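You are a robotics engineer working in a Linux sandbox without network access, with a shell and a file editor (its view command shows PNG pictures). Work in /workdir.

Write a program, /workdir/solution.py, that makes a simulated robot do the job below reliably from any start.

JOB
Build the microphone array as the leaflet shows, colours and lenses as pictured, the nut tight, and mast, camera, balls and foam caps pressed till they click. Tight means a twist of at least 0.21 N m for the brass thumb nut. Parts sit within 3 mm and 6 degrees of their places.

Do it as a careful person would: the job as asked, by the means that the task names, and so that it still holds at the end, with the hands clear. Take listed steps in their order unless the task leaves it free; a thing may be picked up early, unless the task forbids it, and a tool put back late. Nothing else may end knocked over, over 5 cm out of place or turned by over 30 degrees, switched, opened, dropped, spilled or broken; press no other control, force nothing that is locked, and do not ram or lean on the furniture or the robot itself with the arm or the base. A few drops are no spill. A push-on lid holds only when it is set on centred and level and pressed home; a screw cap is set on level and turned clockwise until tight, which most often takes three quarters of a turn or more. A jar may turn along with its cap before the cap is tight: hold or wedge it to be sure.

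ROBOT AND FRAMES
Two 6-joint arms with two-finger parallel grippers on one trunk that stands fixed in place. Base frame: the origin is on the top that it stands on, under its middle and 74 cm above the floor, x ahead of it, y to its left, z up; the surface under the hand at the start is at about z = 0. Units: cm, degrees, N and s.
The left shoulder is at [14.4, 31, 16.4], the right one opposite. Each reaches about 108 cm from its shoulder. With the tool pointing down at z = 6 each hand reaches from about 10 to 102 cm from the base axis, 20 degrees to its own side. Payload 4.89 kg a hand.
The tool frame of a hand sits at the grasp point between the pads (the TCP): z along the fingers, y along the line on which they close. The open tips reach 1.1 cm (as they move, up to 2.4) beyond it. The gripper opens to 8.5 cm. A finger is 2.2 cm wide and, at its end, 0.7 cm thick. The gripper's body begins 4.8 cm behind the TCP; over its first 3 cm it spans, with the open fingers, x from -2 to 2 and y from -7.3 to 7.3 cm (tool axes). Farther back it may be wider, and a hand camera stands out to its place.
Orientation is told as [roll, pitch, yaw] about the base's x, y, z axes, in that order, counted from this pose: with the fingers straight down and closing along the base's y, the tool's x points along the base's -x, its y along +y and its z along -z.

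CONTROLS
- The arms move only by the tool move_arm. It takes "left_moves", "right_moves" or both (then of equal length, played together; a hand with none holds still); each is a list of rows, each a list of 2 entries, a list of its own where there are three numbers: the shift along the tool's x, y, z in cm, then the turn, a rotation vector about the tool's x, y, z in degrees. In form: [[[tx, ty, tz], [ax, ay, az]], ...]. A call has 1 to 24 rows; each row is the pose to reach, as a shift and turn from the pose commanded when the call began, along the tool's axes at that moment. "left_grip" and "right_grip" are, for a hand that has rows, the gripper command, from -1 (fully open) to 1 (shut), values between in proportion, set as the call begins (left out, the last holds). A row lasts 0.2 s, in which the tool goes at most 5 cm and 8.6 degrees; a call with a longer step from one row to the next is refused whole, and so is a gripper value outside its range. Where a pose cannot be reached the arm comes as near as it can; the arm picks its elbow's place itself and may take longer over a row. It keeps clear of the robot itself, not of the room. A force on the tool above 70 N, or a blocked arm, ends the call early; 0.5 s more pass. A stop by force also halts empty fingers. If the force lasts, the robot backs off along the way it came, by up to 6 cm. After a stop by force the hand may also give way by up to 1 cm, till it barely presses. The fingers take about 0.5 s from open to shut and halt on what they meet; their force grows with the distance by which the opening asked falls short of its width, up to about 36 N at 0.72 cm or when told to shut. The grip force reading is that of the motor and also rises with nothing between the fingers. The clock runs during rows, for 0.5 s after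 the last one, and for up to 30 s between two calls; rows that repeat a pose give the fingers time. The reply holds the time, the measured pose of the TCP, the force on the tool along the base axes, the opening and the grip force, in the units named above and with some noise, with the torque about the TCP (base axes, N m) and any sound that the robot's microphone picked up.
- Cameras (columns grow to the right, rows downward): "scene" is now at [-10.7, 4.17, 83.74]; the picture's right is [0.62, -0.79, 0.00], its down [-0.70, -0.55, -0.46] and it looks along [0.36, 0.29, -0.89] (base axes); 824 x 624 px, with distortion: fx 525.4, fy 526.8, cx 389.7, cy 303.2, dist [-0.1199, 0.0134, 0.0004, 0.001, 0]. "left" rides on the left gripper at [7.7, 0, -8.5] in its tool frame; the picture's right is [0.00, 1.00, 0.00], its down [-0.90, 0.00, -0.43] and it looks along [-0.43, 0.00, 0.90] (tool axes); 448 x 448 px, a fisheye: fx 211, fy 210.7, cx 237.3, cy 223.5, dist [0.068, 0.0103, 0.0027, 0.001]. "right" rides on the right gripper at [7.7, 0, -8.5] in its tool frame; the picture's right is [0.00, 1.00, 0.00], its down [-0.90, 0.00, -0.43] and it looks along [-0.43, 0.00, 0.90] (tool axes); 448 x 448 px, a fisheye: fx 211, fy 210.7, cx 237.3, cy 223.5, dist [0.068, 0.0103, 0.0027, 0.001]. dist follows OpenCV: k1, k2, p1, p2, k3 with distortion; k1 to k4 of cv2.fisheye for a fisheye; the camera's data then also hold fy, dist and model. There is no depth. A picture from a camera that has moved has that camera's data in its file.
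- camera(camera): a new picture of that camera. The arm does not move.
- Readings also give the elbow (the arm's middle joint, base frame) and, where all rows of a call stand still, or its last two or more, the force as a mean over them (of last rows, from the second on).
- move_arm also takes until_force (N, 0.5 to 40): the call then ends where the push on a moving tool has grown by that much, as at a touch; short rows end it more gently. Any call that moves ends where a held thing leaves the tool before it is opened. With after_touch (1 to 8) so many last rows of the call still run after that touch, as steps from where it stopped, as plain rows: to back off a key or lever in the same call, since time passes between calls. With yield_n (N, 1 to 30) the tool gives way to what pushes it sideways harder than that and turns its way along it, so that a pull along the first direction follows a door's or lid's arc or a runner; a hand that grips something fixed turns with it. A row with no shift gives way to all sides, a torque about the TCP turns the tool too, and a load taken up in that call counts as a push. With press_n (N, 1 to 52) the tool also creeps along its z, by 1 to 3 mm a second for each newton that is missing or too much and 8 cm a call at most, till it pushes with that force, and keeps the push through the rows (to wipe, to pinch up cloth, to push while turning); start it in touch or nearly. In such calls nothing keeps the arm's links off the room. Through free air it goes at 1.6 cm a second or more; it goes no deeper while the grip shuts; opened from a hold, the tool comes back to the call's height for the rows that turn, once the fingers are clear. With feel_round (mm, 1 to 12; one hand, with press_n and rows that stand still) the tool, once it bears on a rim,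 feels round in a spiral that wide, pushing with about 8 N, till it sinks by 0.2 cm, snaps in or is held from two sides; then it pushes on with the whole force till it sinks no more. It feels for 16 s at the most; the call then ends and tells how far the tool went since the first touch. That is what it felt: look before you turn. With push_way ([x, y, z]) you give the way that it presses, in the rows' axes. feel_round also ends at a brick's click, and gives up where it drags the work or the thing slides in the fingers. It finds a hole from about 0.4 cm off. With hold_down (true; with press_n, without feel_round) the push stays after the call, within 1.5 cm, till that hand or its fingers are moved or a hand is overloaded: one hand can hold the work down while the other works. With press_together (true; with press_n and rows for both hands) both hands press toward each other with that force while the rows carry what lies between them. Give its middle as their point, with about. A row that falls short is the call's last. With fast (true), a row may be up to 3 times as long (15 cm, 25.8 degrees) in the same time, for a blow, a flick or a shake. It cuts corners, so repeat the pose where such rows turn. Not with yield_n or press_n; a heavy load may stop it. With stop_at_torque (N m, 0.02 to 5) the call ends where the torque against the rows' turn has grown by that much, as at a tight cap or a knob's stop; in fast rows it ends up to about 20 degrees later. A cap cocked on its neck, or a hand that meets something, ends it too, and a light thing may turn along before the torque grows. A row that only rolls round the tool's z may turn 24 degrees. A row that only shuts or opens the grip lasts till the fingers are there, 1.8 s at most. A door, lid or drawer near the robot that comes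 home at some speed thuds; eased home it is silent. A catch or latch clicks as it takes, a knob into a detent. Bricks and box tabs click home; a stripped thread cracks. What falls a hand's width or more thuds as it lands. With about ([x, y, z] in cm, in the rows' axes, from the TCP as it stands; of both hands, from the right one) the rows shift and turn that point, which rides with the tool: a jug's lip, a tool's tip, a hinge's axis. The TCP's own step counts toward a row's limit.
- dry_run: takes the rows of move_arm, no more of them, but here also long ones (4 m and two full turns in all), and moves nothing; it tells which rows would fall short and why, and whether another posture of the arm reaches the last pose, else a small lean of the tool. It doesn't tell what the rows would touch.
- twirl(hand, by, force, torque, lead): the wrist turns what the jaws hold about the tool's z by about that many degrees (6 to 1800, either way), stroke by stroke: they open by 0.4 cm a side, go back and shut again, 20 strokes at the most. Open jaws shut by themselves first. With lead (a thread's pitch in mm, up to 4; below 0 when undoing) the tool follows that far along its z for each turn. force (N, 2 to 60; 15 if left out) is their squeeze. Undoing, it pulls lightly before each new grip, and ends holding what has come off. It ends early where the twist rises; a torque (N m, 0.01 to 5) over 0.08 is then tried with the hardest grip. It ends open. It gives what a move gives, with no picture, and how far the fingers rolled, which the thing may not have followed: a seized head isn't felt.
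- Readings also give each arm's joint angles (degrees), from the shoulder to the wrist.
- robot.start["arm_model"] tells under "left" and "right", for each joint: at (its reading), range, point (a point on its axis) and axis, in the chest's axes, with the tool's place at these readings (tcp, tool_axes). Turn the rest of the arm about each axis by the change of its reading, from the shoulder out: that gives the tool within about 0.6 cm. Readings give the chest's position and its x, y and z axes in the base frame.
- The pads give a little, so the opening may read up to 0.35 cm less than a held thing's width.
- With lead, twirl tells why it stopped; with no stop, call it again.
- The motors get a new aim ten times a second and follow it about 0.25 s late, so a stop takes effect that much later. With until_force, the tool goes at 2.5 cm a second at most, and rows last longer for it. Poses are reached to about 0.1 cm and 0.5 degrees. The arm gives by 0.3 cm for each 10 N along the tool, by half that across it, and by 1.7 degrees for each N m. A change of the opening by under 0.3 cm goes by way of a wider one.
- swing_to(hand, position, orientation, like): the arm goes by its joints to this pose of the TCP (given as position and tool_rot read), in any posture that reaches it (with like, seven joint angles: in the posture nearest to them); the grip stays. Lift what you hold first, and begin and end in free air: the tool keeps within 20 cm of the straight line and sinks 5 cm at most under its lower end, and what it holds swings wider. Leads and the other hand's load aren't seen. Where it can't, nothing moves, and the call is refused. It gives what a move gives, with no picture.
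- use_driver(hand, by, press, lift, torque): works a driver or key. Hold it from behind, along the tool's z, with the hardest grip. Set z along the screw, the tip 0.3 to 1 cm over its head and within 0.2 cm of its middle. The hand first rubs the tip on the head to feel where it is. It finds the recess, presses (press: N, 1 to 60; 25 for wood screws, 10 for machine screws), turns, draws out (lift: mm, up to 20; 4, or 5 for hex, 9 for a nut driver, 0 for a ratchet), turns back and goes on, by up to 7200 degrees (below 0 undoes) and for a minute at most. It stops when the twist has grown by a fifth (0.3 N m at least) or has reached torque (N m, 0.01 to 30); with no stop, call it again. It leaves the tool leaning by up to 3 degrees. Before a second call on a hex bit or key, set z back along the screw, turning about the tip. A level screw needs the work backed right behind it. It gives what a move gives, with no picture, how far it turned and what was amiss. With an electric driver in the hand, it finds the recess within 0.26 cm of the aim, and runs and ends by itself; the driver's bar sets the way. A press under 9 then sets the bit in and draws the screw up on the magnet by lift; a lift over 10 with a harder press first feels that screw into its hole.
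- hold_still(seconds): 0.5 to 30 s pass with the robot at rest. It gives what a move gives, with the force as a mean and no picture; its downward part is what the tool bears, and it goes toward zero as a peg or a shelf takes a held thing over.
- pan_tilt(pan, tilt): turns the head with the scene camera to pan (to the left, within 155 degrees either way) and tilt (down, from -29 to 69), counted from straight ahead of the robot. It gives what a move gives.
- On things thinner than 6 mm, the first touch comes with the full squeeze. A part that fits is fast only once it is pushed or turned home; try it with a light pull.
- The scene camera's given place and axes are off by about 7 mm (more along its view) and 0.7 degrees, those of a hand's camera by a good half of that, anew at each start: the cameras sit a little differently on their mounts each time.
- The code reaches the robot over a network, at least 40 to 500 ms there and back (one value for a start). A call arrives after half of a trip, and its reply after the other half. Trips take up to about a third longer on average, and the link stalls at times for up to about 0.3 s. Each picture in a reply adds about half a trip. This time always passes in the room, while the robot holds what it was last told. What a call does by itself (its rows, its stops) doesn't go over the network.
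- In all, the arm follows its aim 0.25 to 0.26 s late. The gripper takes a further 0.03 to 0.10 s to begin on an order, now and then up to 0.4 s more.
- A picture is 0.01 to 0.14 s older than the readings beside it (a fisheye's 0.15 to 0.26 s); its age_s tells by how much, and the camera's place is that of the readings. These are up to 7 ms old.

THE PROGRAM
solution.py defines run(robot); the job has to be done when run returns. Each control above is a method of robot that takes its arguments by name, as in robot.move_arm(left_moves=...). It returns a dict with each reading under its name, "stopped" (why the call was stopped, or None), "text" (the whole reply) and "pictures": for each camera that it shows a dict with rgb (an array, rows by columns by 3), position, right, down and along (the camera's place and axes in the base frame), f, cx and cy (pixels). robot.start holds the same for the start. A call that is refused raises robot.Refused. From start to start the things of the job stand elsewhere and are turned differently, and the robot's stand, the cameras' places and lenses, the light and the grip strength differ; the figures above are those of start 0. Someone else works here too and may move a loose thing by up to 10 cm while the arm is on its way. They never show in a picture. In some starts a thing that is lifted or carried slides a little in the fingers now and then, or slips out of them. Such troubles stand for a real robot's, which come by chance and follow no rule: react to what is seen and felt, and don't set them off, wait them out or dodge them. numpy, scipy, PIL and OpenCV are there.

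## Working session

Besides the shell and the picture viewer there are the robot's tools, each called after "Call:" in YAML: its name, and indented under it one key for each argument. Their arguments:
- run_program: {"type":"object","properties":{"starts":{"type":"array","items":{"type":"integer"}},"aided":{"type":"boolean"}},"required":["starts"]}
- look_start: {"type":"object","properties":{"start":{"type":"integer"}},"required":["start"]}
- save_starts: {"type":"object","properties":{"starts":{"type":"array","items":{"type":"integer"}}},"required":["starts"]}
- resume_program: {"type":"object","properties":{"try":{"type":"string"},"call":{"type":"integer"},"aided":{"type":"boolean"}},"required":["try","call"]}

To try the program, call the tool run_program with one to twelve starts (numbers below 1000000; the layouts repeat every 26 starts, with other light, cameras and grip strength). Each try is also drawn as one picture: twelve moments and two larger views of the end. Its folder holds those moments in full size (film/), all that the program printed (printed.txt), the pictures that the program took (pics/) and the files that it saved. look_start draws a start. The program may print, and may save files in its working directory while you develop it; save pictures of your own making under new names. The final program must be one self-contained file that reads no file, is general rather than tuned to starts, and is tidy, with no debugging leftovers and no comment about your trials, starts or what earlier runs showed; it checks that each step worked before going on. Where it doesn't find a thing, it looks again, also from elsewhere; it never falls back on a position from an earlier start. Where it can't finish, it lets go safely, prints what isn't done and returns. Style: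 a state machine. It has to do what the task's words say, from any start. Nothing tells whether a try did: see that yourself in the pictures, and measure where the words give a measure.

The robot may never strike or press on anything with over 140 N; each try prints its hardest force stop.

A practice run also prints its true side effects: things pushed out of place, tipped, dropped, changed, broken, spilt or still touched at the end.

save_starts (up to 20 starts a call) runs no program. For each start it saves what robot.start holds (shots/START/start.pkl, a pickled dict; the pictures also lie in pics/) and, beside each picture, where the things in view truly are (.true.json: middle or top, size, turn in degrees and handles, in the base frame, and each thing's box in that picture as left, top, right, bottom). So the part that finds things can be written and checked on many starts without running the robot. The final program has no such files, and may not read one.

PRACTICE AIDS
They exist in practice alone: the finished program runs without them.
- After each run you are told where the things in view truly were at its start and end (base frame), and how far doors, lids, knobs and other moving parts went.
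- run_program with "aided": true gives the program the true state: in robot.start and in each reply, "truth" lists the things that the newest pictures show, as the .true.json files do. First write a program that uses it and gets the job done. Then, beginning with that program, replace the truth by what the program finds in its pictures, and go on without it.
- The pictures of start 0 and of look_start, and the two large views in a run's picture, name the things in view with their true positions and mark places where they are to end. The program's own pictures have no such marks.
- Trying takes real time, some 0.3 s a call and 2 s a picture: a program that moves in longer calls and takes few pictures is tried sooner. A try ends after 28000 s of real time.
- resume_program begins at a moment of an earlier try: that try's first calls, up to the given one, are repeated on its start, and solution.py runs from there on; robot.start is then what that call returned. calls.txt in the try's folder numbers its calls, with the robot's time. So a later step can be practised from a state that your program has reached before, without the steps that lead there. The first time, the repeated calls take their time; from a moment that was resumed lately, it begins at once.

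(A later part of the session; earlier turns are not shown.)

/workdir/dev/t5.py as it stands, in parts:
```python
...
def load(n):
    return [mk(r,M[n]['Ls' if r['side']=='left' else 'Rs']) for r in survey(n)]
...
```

```bash
cd /workdir && cat src/40_arm.py src/45_plan.py
```

```text
# ---------------------------------------------------------------- the arms

STILL = [[0.0, 0.0, 0.0], [0.0, 0.0, 0.0]]
UPPER_ARM, FOREARM, SIDESTEP, WRIST_BACK, WRIST_UP = 42.5, 39.2, 13.4, 10.0, 24.2
ROWS_PER_CALL = 24


class Trouble(Exception):
    """A step did not work out."""


@dataclasses.dataclass
class Posture:
    """Where an arm's joints are for a pose of its tool; swivel and roll are its first and last angle."""

    swivel: float
    roll: float
    stretch: float
    joints: np.ndarray

    @property
    def possible(self):
        return 18.5 < self.stretch < 81.2 and abs(self.roll) < 171

    @property
    def strain(self):
        """Zero in the middle of the arm's range, one at its ends."""
        return float(max(ramp(self.stretch, 27, 18.5), ramp(self.stretch, 76, 81.2), ramp(abs(self.roll), 140, 171)))

    def links(self):
        """Blocks round the links from the shoulder to the hand."""
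        blocks = []
        for first, last in zip(self.joints, self.joints[1:]):
            axes = Rotation.align_vectors([last - first], [UP])[0].as_matrix()
            blocks.append(Block(Pose((first + last) / 2, axes), (0, 0, np.linalg.norm(last - first) / 2 + 4), 6.0))
        return blocks

    def balls(self):
        """Middles of balls that fill the links from the shoulder to the wrist."""
        return np.concatenate([np.linspace(a, b, 6) for a, b in zip(self.joints[1:], self.joints[2:-1])])


class Arm:
    """One arm: moves counted from its measured pose, the gripper and the hand camera."""

    def __init__(self, robot, side, readings):
        self.robot, self.side, self.readings = robot, side, readings
        self.sign = 1 if side == "right" else -1
        self.shoulder = np.add(readings["arm_model"][side]["point"][0], readings["chest position"])
        self.pillar = [column(self.shoulder, 7.5, 3.0), column(self.shoulder, 6.3, 22.5)]
        self.mounting = np.zeros(6)
        self.sounds = []

    def reading(self, name):
        return self.readings[f"{self.side}_{name}"]

    @property
    def pose(self):
        angles = Rotation.from_euler("xyz", self.reading("tool_rot"), degrees=True)
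        return Pose(self.reading("position"), angles.as_matrix() @ DOWN)

    @property
    def opening(self):
        return self.reading("grip_width")

    @property
    def force(self):
        return np.array(self.reading("contact_force"), float)

    def posture(self, tool):
        top = tool.apply([0, 0, -WRIST_UP])
        radius = max(np.linalg.norm((top - self.shoulder)[:2]), SIDESTEP)
        swivel = bearing(top - self.shoulder) - self.sign * np.degrees(np.arcsin(SIDESTEP / radius))
        sideways = heading(swivel + 90)
        outward = unit(np.cross(tool.R[:, 2], sideways))
        back = top - WRIST_BACK * outward
        across = self.sign * SIDESTEP * sideways
        way = back - across - self.shoulder
        stretch = np.linalg.norm(way)
        along = np.clip((UPPER_ARM**2 - FOREARM**2 + stretch**2) / (2 * stretch), -UPPER_ARM, UPPER_ARM)
        elbow = self.shoulder + (along * way + np.sqrt(UPPER_ARM**2 - along**2) * np.cross(way, sideways)) / stretch
        roll = np.degrees(np.arctan2(outward @ tool.R[:, 1], -outward @ tool.R[:, 0]))
        joints = [self.shoulder, self.shoulder + across, elbow + across, elbow, back - across, back, top, tool.p]
        return Posture(swivel, roll, stretch, np.array(joints))

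    def sweep(self, start, goal, radius=None, pace=4.2):
        """Poses from start to goal, a row apart, round the arm's own axis and within the range of its last joint.

        With a radius, the middle of the way keeps that distance from the axis.
        """
        first, last = self.posture(start), self.posture(goal)
        spin = (last.swivel - first.swivel) - (last.roll - first.roll)
        rest = Pose(axes=start.R).gap(Pose(axes=turn([0, 0, -spin]) @ goal.R))[3:]
        ends = np.array([pose.p - self.shoulder for pose in (start, goal)])
        shares = np.linspace(0, 1, 61)
        radii, angles, heights = np.linspace(*np.c_[np.hypot(*ends.T[:2]), bearing(ends.T), ends[:, 2]], len(shares)).T
        if radius:
            radii += (radius - radii) * np.minimum(np.minimum(shares, 1 - shares) / 0.17, 1)
        places = self.shoulder + np.c_[radii * np.cos(np.radians(angles)), radii * np.sin(np.radians(angles)), heights]
        turning = (abs(spin) + np.linalg.norm(rest)) * shares[1] / min(7.5, 2.5 * pace)
        rows = np.r_[0, np.cumsum(np.maximum(np.linalg.norm(np.diff(places, axis=0), axis=1) / pace, turning))]
        count = max(1, int(np.ceil(rows[-1])))
        return [
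            Pose([np.interp(s, shares, axis) for axis in places.T], turn([0, 0, s * spin]) @ turn(s * rest) @ start.R)
            for s in np.interp(np.r_[0.5, np.arange(1.5, count), count] / count * rows[-1], rows, shares)
        ]

    def call(self, control, **arguments):
        reply = getattr(self.robot, control)(**arguments)
        self.readings.update(reply)
        self.sounds += [line for line in reply["text"].splitlines() if line.startswith("heard")]
        return reply

    def play(self, rows, opening=None, **options):
        """Run rows; whether the call ended early at the touch or twist that the options ask for."""
        options[f"{self.side}_moves"] = rows
        if opening is not None:
            options[f"{self.side}_grip"] = float(np.clip(1 - 2 * opening / FULL_OPENING, -1, 1))
        reply = self.call("move_arm", **options)
        expected = len(options) > 1 + (opening is not None) and "left the tool" not in (reply["stopped"] or "")
        if "out of reach" in reply["text"] or (reply["stopped"] and not expected):
            raise Trouble(f"the {self.side} arm stopped short: {reply['stopped'] or 'out of reach'}")
        return bool(reply["stopped"])

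    def row(self, goal):
        return np.reshape(Pose().gap(self.pose.inverse() * goal), (2, 3)).tolist()

    def can_follow(self, path):
        """Whether the robot finds that every pose of a path is in reach and clear of itself."""
        poses = [path[index] for index in np.unique(np.linspace(0, len(path) - 1, ROWS_PER_CALL).round().astype(int))]
        try:
            return "every row" in self.robot.dry_run(**{f"{self.side}_moves": [self.row(p) for p in poses]})["text"]
        except self.robot.Refused:
            return False

    def follow(self, path, opening=None):
        for piece in np.array_split(np.array(path, object), -(-len(path) // (ROWS_PER_CALL - 3))):
            self.play([self.row(pose) for pose in piece], opening)

    def line(self, goal, step):
        """Rows along the straight way to a pose, gently begun and ended."""
        shift, twist = np.array(self.row(goal))
        count = int(np.ceil(max(np.linalg.norm(shift) / step, np.linalg.norm(twist) / 8.0, 1e-6)))
        shares = np.arange(1, count + 1) / count
        if count > 2:
            shares = np.r_[0.5, np.arange(1.5, count), count] / count
        return [[(shift * share).tolist(), (twist * share).tolist()] for share in shares]

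    def go(self, goal, step=2.0, **options):
        """Move straight to a pose; whether a touch that the options ask for came first."""
        for _ in range(12):
            rows = self.line(goal, step)
            touched = self.play(rows[:ROWS_PER_CALL], **options)
            if touched or len(rows) <= ROWS_PER_CALL:
                return touched
        raise Trouble(f"the {self.side} arm makes no headway")

    def rise(self, height, step=2.0):
        self.go(self.pose.shifted(height * UP), step)

    def align(self, goal, slack=0.05):
        """Take out what is left between the measured pose and the goal."""
        for _ in range(3):
            gap = self.pose.gap(goal)
            if np.linalg.norm(gap[:3]) < slack and np.linalg.norm(gap[3:]) < 0.35:
                break
            self.play(self.line(goal, 1.0)[: ROWS_PER_CALL - 2] + [self.row(goal)] * 2)

    def set_opening(self, opening):
        self.play([STILL], opening)

    def rest(self, seconds=0.6):
        self.call("hold_still", seconds=seconds)

    def look(self):
        self.rest()
        picture = self.call("camera", camera=self.side)["pictures"][self.side]
        return View(picture, self.mounting, self.pose, self.opening)


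# ---------------------------------------------------------------- planning grips and ways

HAND_BALLS = np.array(
    [(0, y, -6.8, 2.0) for y in (-2.5, 0, 2.5)]
    + [(0, 0, -11.5, 4.0), (0, 0, -14.5, 4.0), (0, 0, -18, 4.4), (0, 0, -21.5, 4.8), (5, 0, -11.5, 2.5), (8.3, 0, -9.7, 2.8)]
)
LINK_RADIUS = 5.8
LEANS = (0, 10, -10, 20, -20, 30, -30, 45, -45, 60)
HEAD_PILLAR = [column((0, 0), 5.0, 4.0), column((0, 0), 4.0, 80.0)]


@functools.cache
def hand_balls(opening):
    """Middles and radii of balls that outline a hand, in its tool frame."""
    skins = [
        around(block[:4] * [share, 1, 1], 0.8) for block in finger_blocks(opening) for share in (-1, -0.33, 0.33, 1)
    ]
    points = np.concatenate(skins)
    return np.r_[points, HAND_BALLS[:, :3]], np.r_[np.zeros(len(points)), HAND_BALLS[:, 3]]


class Surroundings:
    """Everything that one arm has to keep clear of while the other arm stands at a pose."""

    def __init__(self, arm, things, other, other_pose):
        blocks = things + other.pillar + other.posture(other_pose).links()
        blocks.append(Block(other_pose * Pose([2, 0, -6]), (9, 7.5, 8.5)))
        self.arm, self.for_links, self.for_hand = arm, Room(blocks), Room(blocks + arm.pillar + HEAD_PILLAR)

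    def gaps(self, tool, opening, load=None):
        """Distances to all blocks, with load as points in the tool frame; negative if the pose is out of the question."""
        posture = self.arm.posture(tool)
        points, radii = hand_balls(round(opening, 1))
        points = tool.apply(points)
        if not posture.possible or (points[:, 2] - radii * 1.15).min() < 0.08:
            return np.array([-1.0])
        gaps = [self.for_hand.gaps(points, radii), self.for_links.gaps(posture.balls(), LINK_RADIUS)]
        if load is not None:
            gaps.append(self.for_hand.gaps(tool.apply(load)))
        return np.concatenate(gaps)

    def crowding(self, tool, opening):
        """What it costs to come down to a pose from above: infinite if something is in the way."""
        cost = 1.5 * self.arm.posture(tool).strain
        for height in (0.0, 1.5, 4.0):
            gaps = self.gaps(tool.shifted(height * UP), opening)
            if gaps.min() < 0.08:
                return np.inf
            cost += np.exp(-gaps / 0.45).sum() * (2 if height == 0 else 0.5)
        return cost

    def route(self, goal, opening, load=None, pace=4.2, margin=1.8):
        """The lowest clear way to a pose, as legs: up, across and down. None if there is none."""
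        arm, start = self.arm, self.arm.pose

        def clear(poses, least):
            return all(self.gaps(pose, opening, load).min() > least for pose in poses[1::2] + poses[::2])

        @functools.cache
        def upright_leg(end, height):
            top = end.shifted(max(0, height - end.p[2]) * UP)
            poses = arm.sweep(end, top, pace=pace) if top.p[2] > end.p[2] + 0.1 else []
            least = min(margin, self.gaps(end, opening, load).min()) - 0.15
            return top, poses, clear(poses, least)

        heights = np.arange(min(start.p[2], goal.p[2]), 44, 2.5).tolist() or [0]
        bearings = [bearing(pose.p - arm.shoulder) for pose in (start, goal)]
        radii = (None, 34, 29, 25, 42, 52) if abs(bearings[0] - bearings[1]) > 12 else (None,)
        for height, radius in sorted(itertools.product(heights, radii), key=lambda way: way[0] + 3 * bool(way[1])):
            (first, up, up_clear), (last, down, down_clear) = upright_leg(start, height), upright_leg(goal, height)
            if up_clear and down_clear:
                across = arm.sweep(first, last, radius, pace)
                if clear(across, margin):
                    return [leg for leg in (up, across, down and arm.sweep(last, goal, pace=pace)) if leg]
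        return None


@dataclasses.dataclass
class Grip:
    """A way to take a part: the tool's pose, the width between the pads and the opening on the way down."""

    tool: Pose
    width: float
    opening: float
    cost: float = 0.0


def closings(part):
    """Lines on which the fingers may close on a part: a point, the tool's yaw and the width."""
    kind, pose = part.kind, part.pose
    if kind.name == "base":
        lines = [(np.r_[unit(np.array(at)) * 2.45, kind.pinch], np.r_[unit(np.array(at)), 0]) for at, _ in POSTS]
    elif kind.period == 0 and pose.tilt < 25:
        lines = [(kind.pinch * UP, heading(angle)) for angle in range(0, 180, 15)]
    else:
        lines = [(kind.pinch * UP, heading(angle)) for angle in ((0,) if kind.name == "camera" else (0, 90))]
    for point, way in lines:
        if abs((pose.R @ way)[2]) < 0.15:
            for side in (-90, 90):
                yield pose.apply(point), bearing(pose.R @ way) + side, kind.width


def grips(part, surroundings, leans):
    """The grips on a part for which there is room, best first."""
    own, found = Room(part.blocks), []
    for (point, yaw, width), lean in itertools.product(closings(part), leans):
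        tool = pointing_down(point, yaw, lean)
        tips = point + part.kind.depth * tool.R[:, 2]
        lift = max(0.0, 0.15 + 1.1 * abs(np.sin(np.radians(lean))) - tips[2])
        if lift * np.cos(np.radians(lean)) > part.kind.depth:
            continue
        tool.p = tips + lift * UP - tip_reach(width) * tool.R[:, 2]
        if not surroundings.arm.posture(tool).possible:
            continue
        swing = abs(surroundings.arm.posture(tool).roll - surroundings.arm.posture(surroundings.arm.pose).roll)
        choices = []
        for spare, price in ((1.5, 0.0), (0.8, 0.5)):
            opening = min(FULL_OPENING, width + spare)
            points, radii = hand_balls(round(opening, 1))
            if own.gaps(tool.apply(points), radii).min() > 0.08:
                cost = surroundings.crowding(tool, opening) + price + abs(lean) / 12 + swing / 600
                choices.append(Grip(tool, width, opening, cost))
        found += sorted(choices, key=lambda grip: grip.cost)[:1]
    return sorted((grip for grip in found if np.isfinite(grip.cost)), key=lambda grip: grip.cost)


def placings(seats, hold, opening, surroundings, facing=None, most_lean=48):
    """The seats at which the hand has room with a part in it, best first, each with its cost.

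    The hand's camera had best be on the side of the point facing.
    """
    found = []
    for seat in seats:
        tool = seat * hold.inverse()
        if 180 - tool.tilt < most_lean and surroundings.arm.posture(tool).possible:
            swing = abs(surroundings.arm.posture(tool).roll - surroundings.arm.posture(surroundings.arm.pose).roll)
            cost = surroundings.crowding(tool, opening) + swing / 400
            if facing is not None and np.linalg.norm((facing - seat.p)[:2]) > 3:
                cost -= 0.8 * min(0.7, unit((facing - seat.p)[:2]) @ tool.R[:2, 0])
            found.append((cost, seat))
    return sorted((placing for placing in found if np.isfinite(placing[0])), key=lambda placing: placing[0])
```

```bash
cd /workdir && cat src/50_build.py
```

```text
# ---------------------------------------------------------------- the job

OVERHEAD = 36.0
PARKS = {
    "left": (pointing_down((-2, 86, 48), 130), pointing_down((12, 8, 64), -55)),
    "right": (pointing_down((30, -55, 48), 0),),
}
OVERVIEWS = {"left": ((34, 62, 20), (32, 42, 170)), "right": ((46, -8, 0), (46, -12, 170))}
SURVEYS = {
    "left": ((32, 62, 20), (32, 79, 0), (28, 74, 160), (22, 76, 90), (12, 78, 60), (20, 76, -40)),
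    "right": ((48, 6, 0), (34, 0, 0), (22, 4, 30), (32, 18, 0), (22, 20, 100), (20, 26, 160), (31, 34, 0), (28, 38, -80)),
}
CALIBRATION = ((2, 0, 24, 0), (-4, 0, 14, -90), (-6, 2, 16, 110), (2, 3, 12, 20))
MOST_TROUBLES = 7


class Builder:
    """The state machine: each state is a method that does one thing and returns the next state."""

    def __init__(self, robot):
        readings = dict(robot.start)
        self.robot = robot
        self.left, self.right = Arm(robot, "left", readings), Arm(robot, "right", readings)
        self.scene = Scene(self.left.pillar + self.right.pillar + HEAD_PILLAR)
        self.steps, self.troubles, self.searches = list(STEPS), 0, 0
        self.arm, self.station = self.right, None
        self.part = self.grip = self.hold = self.seat = self.lost_at = None
        self.relay = False

    def run(self):
        state = self.get_bearings
        while state:
            try:
                state = state()
            except (Trouble, self.robot.Refused) as trouble:
                print(f"{state.__name__}: {trouble}")
                self.troubles += 1
                state = None if state == self.finish else self.recover

    # ------------------------------------------------------------ getting about

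    @property
    def step(self):
        return self.steps[0]

    def other(self, arm):
        return self.left if arm is self.right else self.right

    def surroundings(self, arm, without=None, other_pose=None):
        other = self.other(arm)
        return Surroundings(arm, self.scene.blocks(without), other, other_pose or other.pose)

    def load(self, arm):
        """Points of the held part in the tool frame."""
        if self.hold is None or arm is not self.arm:
            return None
        hull = self.part.kind.shape.hull
        return self.hold.apply(hull[:: 1 + len(hull) // 250])

    def travel(self, arm, goal, opening=None, onward=None):
        """Go to a pose by a clear way, if there is one and the pose onward can be reached from there."""
        heavy = self.hold is not None and self.part.kind.name == "base"
        widest = max(arm.opening, opening or 0)
        legs = self.surroundings(arm).route(goal, widest, self.load(arm), 1.6 if heavy else 4.2)
        if legs is None or not arm.can_follow([pose for leg in legs for pose in leg] + [onward or goal]):
            return False
        for leg in legs:
            arm.follow(leg, opening)
        return True

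    def park(self, arm, goal):
        """Move an arm out of the other's way, over the front of the robot if the way there is long."""
        if np.linalg.norm(arm.pose.p - goal.p) < 2 or self.travel(arm, goal):
            return
        for side in (0, -20, 20):
            between = pointing_down(arm.shoulder + 38 * heading(side + 25 * arm.sign) + 28 * UP, 25 * arm.sign)
            if self.travel(arm, between) and self.travel(arm, goal):
                return
        raise Trouble(f"the {arm.side} arm finds no way to stand aside")

    def park_for(self, arm):
        """Where the other arm waits while this one works; the base lies close under the left shoulder."""
        parks = PARKS[self.other(arm).side]
        return parks[0] if self.scene.named("base", "fitted") else parks[-1]

    def take_over(self, arm):
        self.park(self.other(arm), self.park_for(arm))
        self.arm = arm

    def view_from(self, arm, place, yaw):
        """Take a picture from a place, or from near it if there is no room; a list of one view or none."""
        for rise, swing in itertools.product((0, 6, 12), (0, 45, -45, 90, -90, 180)):
            goal = pointing_down(np.add(place, rise * UP), yaw + swing)
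            if self.surroundings(arm).gaps(goal, FULL_OPENING).min() > 2.5 and self.travel(arm, goal, FULL_OPENING):
                return [arm.look()]
        return []

    def survey(self, arm):
        self.take_over(arm)
        return [view for x, y, yaw in SURVEYS[arm.side] for view in self.view_from(arm, (x, y, 22), yaw)]

    def free_spots(self, reach, arms):
        """Spots with bare table round them that the arms reach with ease."""
        spots, bare = self.scene.free_table
        roomy = [(spot, room) for spot, room in zip(spots, bare) if room > reach and in_work_area(spot)]
        return [
            (spot, room)
            for spot, room in roomy
            if all(28 < arm.posture(pointing_down(spot + z * UP)).stretch < 72 for arm in arms for z in (3, 16))
        ]

    # ------------------------------------------------------------ looking round

    def get_bearings(self):
        """From above everything, find the leaflet and a free spot to build on."""
        views = []
        self.scene.leaflet = [Block(Pose([52, 40, 14]), (22, 35, 14))]
        for arm in (self.left, self.right):
            arm.rise(max(0, OVERHEAD - arm.pose.p[2]))
        for arm in (self.right, self.left):
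            views += [view for x, y, yaw in OVERVIEWS[arm.side] for view in self.view_from(arm, (x, y, OVERHEAD), yaw)]
            self.park(self.right, PARKS["right"][0])
        self.scene.chart_table(views)
        spots = self.free_spots(12.5, (self.left, self.right))
        if not self.scene.find_leaflet(views) or not spots:
            raise Trouble("no leaflet or no room to build was seen")
        self.station = standing(max(spots, key=lambda spot: min(spot[1], 17) - 0.2 * spot[0][0])[0], -90)
        return self.take_stock

    def take_stock(self):
        """Measure how each hand camera sits, then find all parts."""
        views = []
        for arm in (self.left, self.right):
            seen = self.survey(arm) if arm is self.left else []
            self.take_over(arm)
            close = [v for x, y, z, yaw in CALIBRATION for v in self.view_from(arm, self.station.p + [x, y, z], yaw)]
            mounting, misfit = calibrate(close, arm.mounting) if len(close) > 2 else (None, np.inf)
            if misfit > 0.06:
                raise Trouble(f"the {arm.side} camera could not be calibrated")
            arm.mounting = mounting
            for view in seen:
                view.remount(mounting)
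            views += seen + close + (self.survey(arm) if arm is self.right else [])
        high = [view for view in views if view.eye[2] > 28]
        self.scene.find_leaflet(high)
        self.scene.review(high)
        self.scene.chart_table(high)
        return self.choose

    def search(self):
        """Look for the part that is due: round the place where it was last known, then everywhere."""
        self.searches += 1
        if self.searches > 4:
            print(f"no {self.step.name} was found")
            return self.finish
        if self.lost_at is not None and self.searches < 3:
            arm = self.arm
            spread = (7, 16)[self.searches - 1]
            views = []
            for yaw in np.array([0, 120, -120]) + arm.posture(arm.pose).swivel + 60 * (self.searches - 1):
                views += self.view_from(arm, [*(self.lost_at + (8 - spread) * heading(yaw))[:2], 20], yaw)
        else:
            views = self.survey(self.arm) + self.survey(self.other(self.arm))
        if views:
            self.scene.review(views)
        return self.choose

    # ------------------------------------------------------------ taking a part

    def seats(self, relay):
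        """The poses in which the part may be put down: on its seat, or on free table for a new grip."""
        kind = KIT[self.step.name]
        if relay:
            room = Room(self.scene.blocks(self.part))
            reach = kind.shape.hull[:, :2].max() * 1.42
            spots = [spot for spot, _ in self.free_spots(reach + 1.5, [self.arm])]
            spots = [spot for spot in spots if room.gaps(spot[None] + UP, reach + 3.5).min() > FAR - 1]
            spots.sort(key=lambda spot: np.linalg.norm(spot - self.station.p) + 0.3 * spot[0])
            return [standing(spot, yaw) for spot in spots[:12:4] for yaw in range(0, 360, 30)]
        seat = self.frame() * self.step.seat
        return [seat * standing((0, 0, 0), yaw) for yaw in np.arange(0, 360, {0: 15, 90: 90}.get(kind.period, 360))]

    def frame(self):
        return self.station if self.step.frame == "station" else self.scene.named(self.step.frame, "fitted")[0].pose

    def placings(self, arm, hold, width, relay, other_pose=None):
        surroundings = self.surroundings(arm, self.part, other_pose)
        most_lean = 1.5 if self.step.name == "nut" and not relay else 48
        opening = min(FULL_OPENING, width + 1.0)
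        return placings(self.seats(relay), hold, opening, surroundings, None if relay else self.station.p, most_lean)

    def choose(self):
        """Choose the part and the arm for the step that is due."""
        if not self.steps:
            return self.finish
        options = []
        for leans in (LEANS[:1], LEANS):
            for part, arm in itertools.product(self.scene.named(self.step.name, "loose"), (self.left, self.right)):
                found = grips(part, self.surroundings(arm, part, self.park_for(arm)), leans)
                wrong_side = arm is not (self.left if part.middle[1] > self.left.shoulder[1] + 6 else self.right)
                options += [(grip.cost + 1.5 * wrong_side, part, arm) for grip in found[:1]]
            if options and min(option[0] for option in options) < 1.0:
                break
        if not options:
            return self.search
        _, self.part, arm = min(options, key=lambda option: option[0])
        self.take_over(arm)
        return self.approach

    def hover(self, grip):
        """The pose over a grip at which the fingertips are well above the part."""
        tips = grip.tool.apply([0, 0, tip_reach(grip.opening)])[2]
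        return grip.tool.shifted(max(self.part.top + 2.6 - tips, 6.5 if self.part.kind.shape.reach > 15 else 0) * UP)

    def approach(self):
        """Go over the part with the best grip that also lets it be put in place."""
        arm, part = self.arm, self.part
        surroundings = self.surroundings(arm, part)
        found = grips(part, surroundings, LEANS[:1])
        if not found or found[0].cost > 0.8 or self.troubles:
            found = grips(part, surroundings, LEANS)
        for self.relay in (False, True):
            left_over = [dataclasses.replace(grip) for grip in found]
            for _ in range(min(len(found), 25)):
                grip = left_over.pop(int(np.argmin([grip.cost for grip in left_over])))
                places = self.placings(arm, grip.tool.inverse() * part.pose, grip.width, self.relay)
                if places and self.travel(arm, self.hover(grip), grip.opening, grip.tool):
                    self.grip = grip
                    return self.sight
                for like in left_over:
                    like.cost += 0.4 * (like.tool.R[:, 2] @ grip.tool.R[:, 2] > 0.995)
        raise Trouble(f"there is no way to take the {part.kind.name}")

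    def sight(self):
        """Look at the part from close by and correct the grip; plan anew if things have moved."""
        arm, part, kind = self.arm, self.part, self.part.kind
        view, known = arm.look(), set(self.scene.parts)
        free = kind.free if part.pose.tilt < 25 else SLIDE_TURN
        fit = fit_shape([view], kind.shape, part.pose, free, 0.6, 6 if len(free) > 2 else 0)
        if fit.support < 0.5 or (tone_share([view], kind.tone, Part(kind, fit.pose).marks, 0.3) or 0) < 0.5:
            self.scene.parts.remove(part)
            self.scene.review([view])
            self.lost_at = part.middle
            raise Trouble(f"the {kind.name} is not where it was")
        change = fit.pose * part.pose.inverse()
        part.pose = fit.pose
        if kind.name == "camera" and not lenses_as_believed(view, part):
            part.pose = part.pose * standing((0, 0, 0), 180)
            return self.approach
        self.scene.review([view])
        self.grip.tool = change * self.grip.tool
        if set(self.scene.parts) != known or self.surroundings(arm, part).gaps(self.grip.tool, self.grip.opening).min() < 0:
            return self.choose
        return self.take

    def take(self):
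        """Come down, close the fingers and measure how the part sits in them."""
        arm, part, grip, kind = self.arm, self.part, self.grip, self.part.kind
        arm.align(self.hover(grip), 0.1)
        if arm.go(grip.tool.shifted(0.25 * UP), 0.5, until_force=6):
            raise Trouble(f"the fingers met something over the {kind.name}")
        arm.align(grip.tool)
        arm.set_opening(0)
        view = arm.look()
        if not -0.6 < arm.opening - grip.width < 0.35:
            raise Trouble(f"the fingers did not close on the {kind.name}")
        fit = fit_shape([view], kind.shape, part.pose, kind.free if part.pose.tilt < 25 else SLIDE_TURN, 0.3, 2)
        self.hold = arm.pose.inverse() * (fit.pose if fit.support > 0.4 else part.pose)
        part.state, self.searches = "held", 0
        self.reference = view
        return self.carry

    # ------------------------------------------------------------ putting it in place

    def over(self, seat, height):
        return (seat * self.hold.inverse()).shifted(height * UP)

    def carry(self):
        """Lift the part clear and bring it over its seat."""
        arm, name = self.arm, self.step.name
        if name == "base":
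            arm.rise(2.0, 0.3)
        else:
            arm.rise(4.0 if "microphone" in name else 2.0, 0.8)
        for self.relay in (self.relay, True):
            for _, seat in self.placings(arm, self.hold, self.grip.width, self.relay)[:8]:
                height = 2.2 if self.relay else self.step.entry + 2.2
                if self.travel(arm, self.over(seat, height), onward=self.over(seat, 0)):
                    self.seat = seat
                    return self.set_down if self.relay or name == "base" else self.aim
        raise Trouble(f"there is no way to bring the {name}")

    def set_down(self):
        """Stand the part on the table and let go of it."""
        arm, part = self.arm, self.part
        if part.kind.name == "base":
            arm.go(self.over(self.seat, 0), 0.3)
            for _ in range(8):
                arm.rest()
                if arm.force[2] > -2:
                    break
                arm.rise(min(-0.15, 0.03 * arm.force[2]), 0.15)
        else:
            arm.go(self.over(self.seat, -0.3), 0.15, until_force=3)
        part.pose = standing([*(arm.pose * self.hold).p[:2], 0], (arm.pose * self.hold).yaw)
        self.let_go()
        view = arm.look()
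        fit = fit_shape([view], part.kind.shape, part.pose, part.kind.free, 0.6, 4 if part.kind.period else 0)
        if fit.support < 0.45:
            raise Trouble(f"the {part.kind.name} does not stand where it was put")
        part.pose = fit.pose
        if self.relay:
            return self.choose
        return self.next_step

    def let_go(self):
        arm, part = self.arm, self.part
        arm.rise(0.03 * max(0, arm.force[2] - 2), 0.2)
        arm.set_opening(min(FULL_OPENING, self.grip.width + 1.0))
        self.hold, part.state = None, "loose"
        tips = arm.pose.apply([0, 0, tip_reach(arm.opening)])[2]
        arm.rise(max(part.top + 2.2 - tips, 3.0), 1.0)

    def screens(self, without):
        shown = [(part.kind.shape, part.pose) for part in self.scene.parts if part.state == "fitted" and part is not without]
        return shown + ([(self.part.kind.shape, self.arm.pose * self.hold)] if self.hold else [])

    def aim(self):
        """Measure where the seat is and how the part sits in the fingers now."""
        arm, step = self.arm, self.step
        view, guide = arm.look(), self.scene.named(step.guide, "fitted")[0]
        free = SLIDE if step.guide == "mast" else SLIDE_TURN
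        fit = fit_shape([view], guide.kind.shape, guide.pose, free, 0.6, 0 if free is SLIDE else 4, self.screens(guide))
        if fit.support < 0.4:
            raise Trouble(f"the {step.guide} is not where it was")
        change = fit.pose * guide.pose.inverse()
        for part in self.scene.parts:
            if part.state == "fitted":
                part.pose = change * part.pose
        self.seat = change * self.seat
        self.seen = view
        return self.insert

    def height(self):
        return (self.arm.pose * self.hold).p[2] - self.seat.p[2]

    def insert(self):
        """Push the part straight down onto its seat."""
        arm, step = self.arm, self.step
        arm.go(self.over(self.seat, step.entry + 0.4), 1.0)
        arm.align(self.over(self.seat, step.entry + 0.4), 0.04)
        arm.sounds.clear()
        touched = arm.go(self.over(self.seat, -0.5), 0.15, until_force=4 if step.name == "nut" else 7)
        arm.rest()
        if self.height() > 0.25 or not touched:
            raise Trouble(f"the {step.name} stopped {self.height():.2f} cm over its seat")
        if step.clicks and not any("snap" in sound for sound in arm.sounds):
            raise Trouble(f"the {step.name} did not click")
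        return self.tighten if step.name == "nut" else self.release

    def tighten(self):
        """Screw the nut down until the twist has risen."""
        arm = self.arm
        axis = arm.pose.p[:2]
        for _ in range(8):
            reply = arm.call("twirl", hand=arm.side, by=720, force=15, lead=1.25, torque=0.3)
            if reply["stopped"]:
                break
            arm.align(pointing_down([*axis, arm.pose.p[2]], arm.pose.yaw))
        self.seat = self.seat.shifted(-THREAD * UP)
        return self.release

    def release(self):
        """Let go, draw back and see that the part stays on its seat."""
        part = self.part
        part.pose = self.seat
        self.let_go()
        view = self.arm.look()
        fit = fit_shape([view], part.kind.shape, part.pose, SLIDE, 0.25, 0, self.screens(part))
        if fit.support < 0.35:
            raise Trouble(f"the {part.kind.name} is not on its seat")
        return self.next_step

    def next_step(self):
        self.part.state = "fitted"
        self.steps.pop(0)
        self.troubles, self.lost_at = 0, None
        return self.choose

    # ------------------------------------------------------------ trouble and the end

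    def recover(self):
        return self.finish

    def finish(self):
        for arm in (self.arm, self.other(self.arm)):
            self.park(arm, PARKS[arm.side][0])
        if self.steps:
            print("Not done:", ", ".join(step.name for step in self.steps))
        return None


def lenses_as_believed(view, camera):
    """Whether the stereo camera's dark front is on the side where its pose has it."""
    side = np.sign(camera.pose.inverse().apply(view.eye)[1])
    face = camera.pose.apply(lattice(np.linspace(-1.7, 1.7, 7), (1.12 * side,), (1.5, 2.1, 2.7)))
    return (view.sample(view.tones.light, view.project(face)[None]).mean() < -0.6) == (side < 0)


def run(robot):
    Builder(robot).run()
```

View /workdir/start0/pics/000_scene.png

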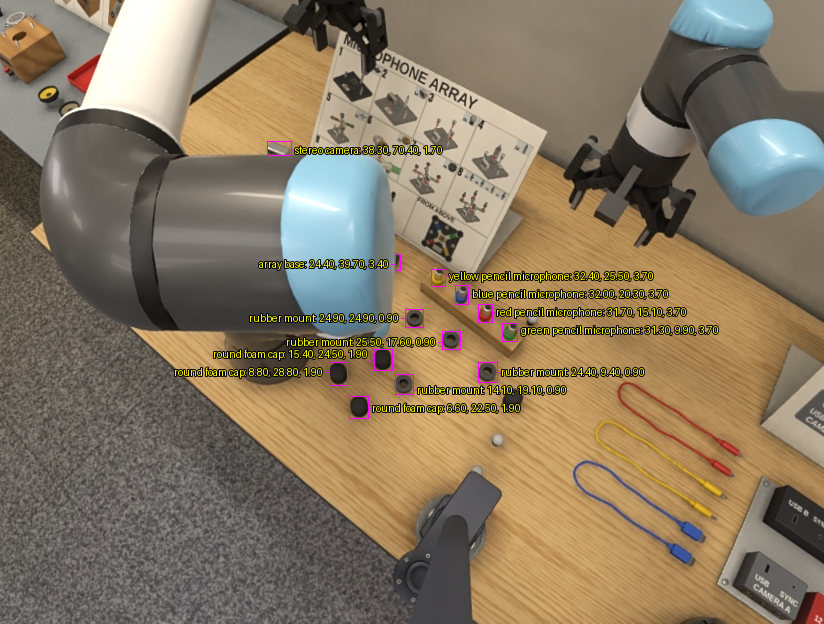

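```bash
cd /workdir && cat dev/use.py dev/t5.py dev/t10.py; ls runs; ls runs/022_start11 runs/021_start2 2>/dev/null | head -40; python3 -c "
import json;d=json.load(open('shots/0/pics/000_scene.true.json'));print(json.dumps(d)[:1500])"
```

```text
import sys,glob,pickle,json,time
sys.path.insert(0,'/workdir')
for f in sorted(glob.glob('/workdir/src/*.py')): exec(compile(open(f).read(),f,'exec'))
from dev.show import mont
np.set_printoptions(precision=2,suppress=True,linewidth=200)
def oldviews(run,idx,mount=np.zeros(6)):
    log=pickle.load(open(glob.glob(f'/workdir/runs/{run:03d}_*/log.pkl')[0],'rb'))
    if idx is None: idx=range(len(log))
    return [View(log[i][2],mount,Pose(*log[i][3]),log[i][4]) for i in idx]
def overlay(v,items,centre=None,r=45,size=448,g=0.7,flip=False,screens=()):
    if centre is None:
        sh,po=items[0]; centre=po.apply((sh.hull.min(0)+sh.hull.max(0))/2)
    c=v.project(centre); k=size/(2*r)
    M=np.array([[k,0,size/2-k*c[0]],[0,k,size/2-k*c[1]]])
    im=cv2.warpAffine(np.ascontiguousarray(v.picture['rgb']),M,(size,size),flags=cv2.INTER_CUBIC)
    im=(255*(im/255.)**g).astype(np.uint8)
    for sh,po in items:
        pr=Probes(v,sh,po,2,screens)
        for u in pr.pixels@M[:,:2].T+M[:,2]: cv2.circle(im,(int(u[0]*4),int(u[1]*4)),5,(255,0,0),-1,cv2.LINE_AA,2)
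    return im[::-1,::-1] if flip else im
def views(run):
    out=[]
    with open(glob.glob(f'/workdir/runs/{run:03d}_*/views.pkl' if isinstance(run,int) else f'/workdir/runs/{run[0]:03d}_start{run[1]}/views.pkl')[0],'rb') as f:
        while True:
            try: r=pickle.load(f)
            except EOFError: break
            out.append(r)
    return out
def mk(r,mount=None):
    p=dict(r['pic']); p['rgb']=cv2.imdecode(p['rgb'],1)
    v=View(p,r['mount'] if mount is None else mount,Pose(*r['tool']),r['opening']); v.rec=r; return v
def raw(r,n=None,size=448):
    im=cv2.imdecode(r['pic']['rgb'],1)
    if size!=448: im=cv2.resize(im,(size,size),interpolation=cv2.INTER_AREA)
    if n is not None: cv2.putText(im,str(n),(2,16),0,0.55,(255,255,0),2)
    return im
def sheet(run,idx=None,n=6,size=300,g=0.75):
    V=views(run); idx=range(len(V)) if idx is None else idx
    mont([raw(V[i],i,size) for i in idx if i<len(V)],n,g=g)
def survey(n):
    run=16 if n in (0,1,8,11) else 20 if n<15 else 21
    V=views((run,n)); return V[:22] if run==16 else V
from dev.use import *
M=pickle.load(open('dev/mounts.pkl','rb'))
def truths(n):
    out=[]
    for r in survey(n):
        for t in r['truth'] or []:
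            if not any(o['name']==t['name'] and np.hypot(*(np.array(o['centre'])-t['centre'])[:2])<0.5 for o in out): out.append(t)
    return out
def load(n):
    return [mk(r,M[n]['Ls' if r['side']=='left' else 'Rs']) for r in survey(n)]
if __name__=='__main__':
    import collections
    for n in (0,7):
        print(collections.Counter(t['name'] for t in truths(n)))
    print([t for t in truths(0) if t['name'].split()[-1] not in ('mount','cap','microphone')])
    ims=[]
    for n in (0,2,3,5,8,11,13,19):
        V=load(n); T=truths(n); seen=set()
        for t in T:
            k=t['name'].split()[-1]
            if k in seen or k not in ('base','cross','mount','cap','ball','mast','nut','camera','microphone'): continue
            seen.add(k)
        for k in ('mount','cap','ball','mast','nut','camera','microphone'):
            ts=[t for t in T if t['name'].endswith(k)]
            if not ts: ims+= [np.zeros((128,128,3),np.uint8)]*2; continue
            c=np.array(ts[0]['centre']); vs=sorted([v for v in V if v.sees(c[None])[0]],key=lambda v:np.linalg.norm(v.eye-c))[:3:2]
            for v in (vs*2)[:2]: ims.append(overlay(v,[],c,r=24,size=128,g=0.8))
    mont(ims,14)
from dev.use import *
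S=pickle.load(open('dev/scenes.pkl','rb'))
class Fake(Arm):
    def __init__(s,side,pose):
        super().__init__(None,side,{'arm_model':{'left':{'point':[[6,42,0]]},'right':{'point':[[6,-42,0]]}},'chest position':[0,0,16.4]}); s._p=pose
    pose=property(lambda s:s._p)
def scene(n):
    sc=Scene([]); sc.parts=[Part(KIT[k],Pose(p,R)) for k,p,R in S[n][0]]; sc.leaflet=[Block(Pose(p,R),h,r) for p,R,h,r in S[n][1]]
    m=[p.pose.p for p in sc.parts if 'micro' in p.kind.name]; d=max((a-b for a in m for b in m),key=np.linalg.norm)
    sc.rack=[Block(standing([*p[:2],1.75],bearing(d)),(2.9,2.3,1.75)) for p in m]
    return sc
PL,PF,PR=pointing_down([-2,86,48],130),pointing_down([12,8,64],-55),pointing_down([30,-55,48],0)
def job(n):
    sc=scene(n); L,R=Fake('left',PL),Fake('right',PR); out=[]; t=time.time()
    for name in ['base','camera','ball','mast','cross','nut','mount']+[c+' microphone' for c in RINGS]+['cap']:
      while sc.named(name,'loose'):
        opts=[]
        for p in sc.named(name,'loose'):
            a,o,op=(L,R,PR) if name in('camera','mast','cross','nut') else (R,L,PF if name=='base' else PL)
            su=Surroundings(a,sc.blocks(p),o,op)
            g=grips(p,su,LEANS[:1])
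            if not g or g[0].cost>1.5: g=grips(p,su,LEANS[:7])
            opts.append((g[0].cost if g else 99,p,g,su))
        c,p,g,su=min(opts,key=lambda o:o[0])
        lean=round(180-g[0].tool.tilt) if g else None
        if c>2 or lean: out.append('%s c%.1f l%s g%.1f n%d'%(name[:6],c,lean,su.gaps(g[0].tool,g[0].opening).min() if g else -1,len(g)))
        sc.parts.remove(p)
    print(n,'%.0fs'%(time.time()-t),' | '.join(out),flush=True)
if __name__=='__main__':
    import multiprocessing as mp
    mp.Pool(2).map(job,range(26))
002_start1
004_start0
005_start0
006_start0
007_start0
008_start0
009_start0
010_start0
011_start0
012_start0
013_start0
014_start0
015_start0
016_start0
016_start1
016_start11
016_start8
017_start11
017_start8
018_start11
019_start11
020_start10
020_start12
020_start13
020_start14
020_start2
020_start3
020_start4
020_start5
020_start6
020_start7
020_start9
021_start15
021_start16
021_start17
021_start18
021_start19
021_start20
021_start21
021_start22
021_start23
021_start24
021_start25
022_start11
runs/022_start11:
calls.txt
film
film.png
pics
printed.txt
solution.py
views.pkl
{"time_s": 0.0, "things": [{"name": "array base", "centre": [24.4, 39.7, 3.4], "size": [15.0, 15.0, 6.7], "yaw": -71.0, "tilt": 0, "foot_top_z": [0.0, 6.7], "box": [395, 254, 400, 270]}, {"name": "white cross", "centre": [26.6, 60.1, 0.4], "size": [16.6, 16.6, 0.8], "yaw": 0.0, "tilt": 0, "foot_top_z": [0.0, 0.8]}, {"name": "rubber mount", "centre": [24.9, 24.9, 0.9], "size": [3.0, 3.0, 1.8], "yaw": -94.0, "tilt": 0, "foot_top_z": [0.0, 1.8], "box": [405, 309, 423, 327]}, {"name": "red pencil microphone", "centre": [31.7, 15.1, 3.7], "size": [2.2, 2.2, 6.2], "yaw": -94.0, "tilt": 0, "foot_top_z": [0.6, 6.8], "box": [478, 304, 492, 322]}, {"name": "rubber mount", "centre":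 [14.1, 19.1, 0.9], "size": [3.0, 3.0, 1.8], "yaw": -76.0, "tilt": 0, "foot_top_z": [0.0, 1.8], "box": [395, 374, 413, 394]}, {"name": "yellow pencil microphone", "centre": [32.4, 25.5, 3.7], "size": [2.2, 2.2, 6.2], "yaw": -94.0, "tilt": 0, "foot_top_z": [0.6, 6.8], "box": [431, 269, 445, 286]}, {"name": "rubber mount", "centre": [25.5, 17.6, 0.9], "size": [3.0, 3.0, 1.8], "yaw": -100.0, "tilt": 0, "foot_top_z": [0.0, 1.8], "box": [442, 331, 460, 349]}, {"name": "green pencil microphone", "centre": [31.3, 9.9, 3.7], "size": [2.2, 2.2, 6.2], "yaw": -94.0, "tilt": 0, "foot_top_z": [0.6, 6.8], "box": [502, 323, 517, 341]}, {"name": "rubber mount", "centre": [24.4, 9.4, 0.9], "size": [3.0, 3.0, 1.8], "yaw": -83.0, "tilt": 0, "foot_top_z": [0.0, 1.8], "box": [478, 362, 497, 382]}, {"name": "blue pencil microphone
```

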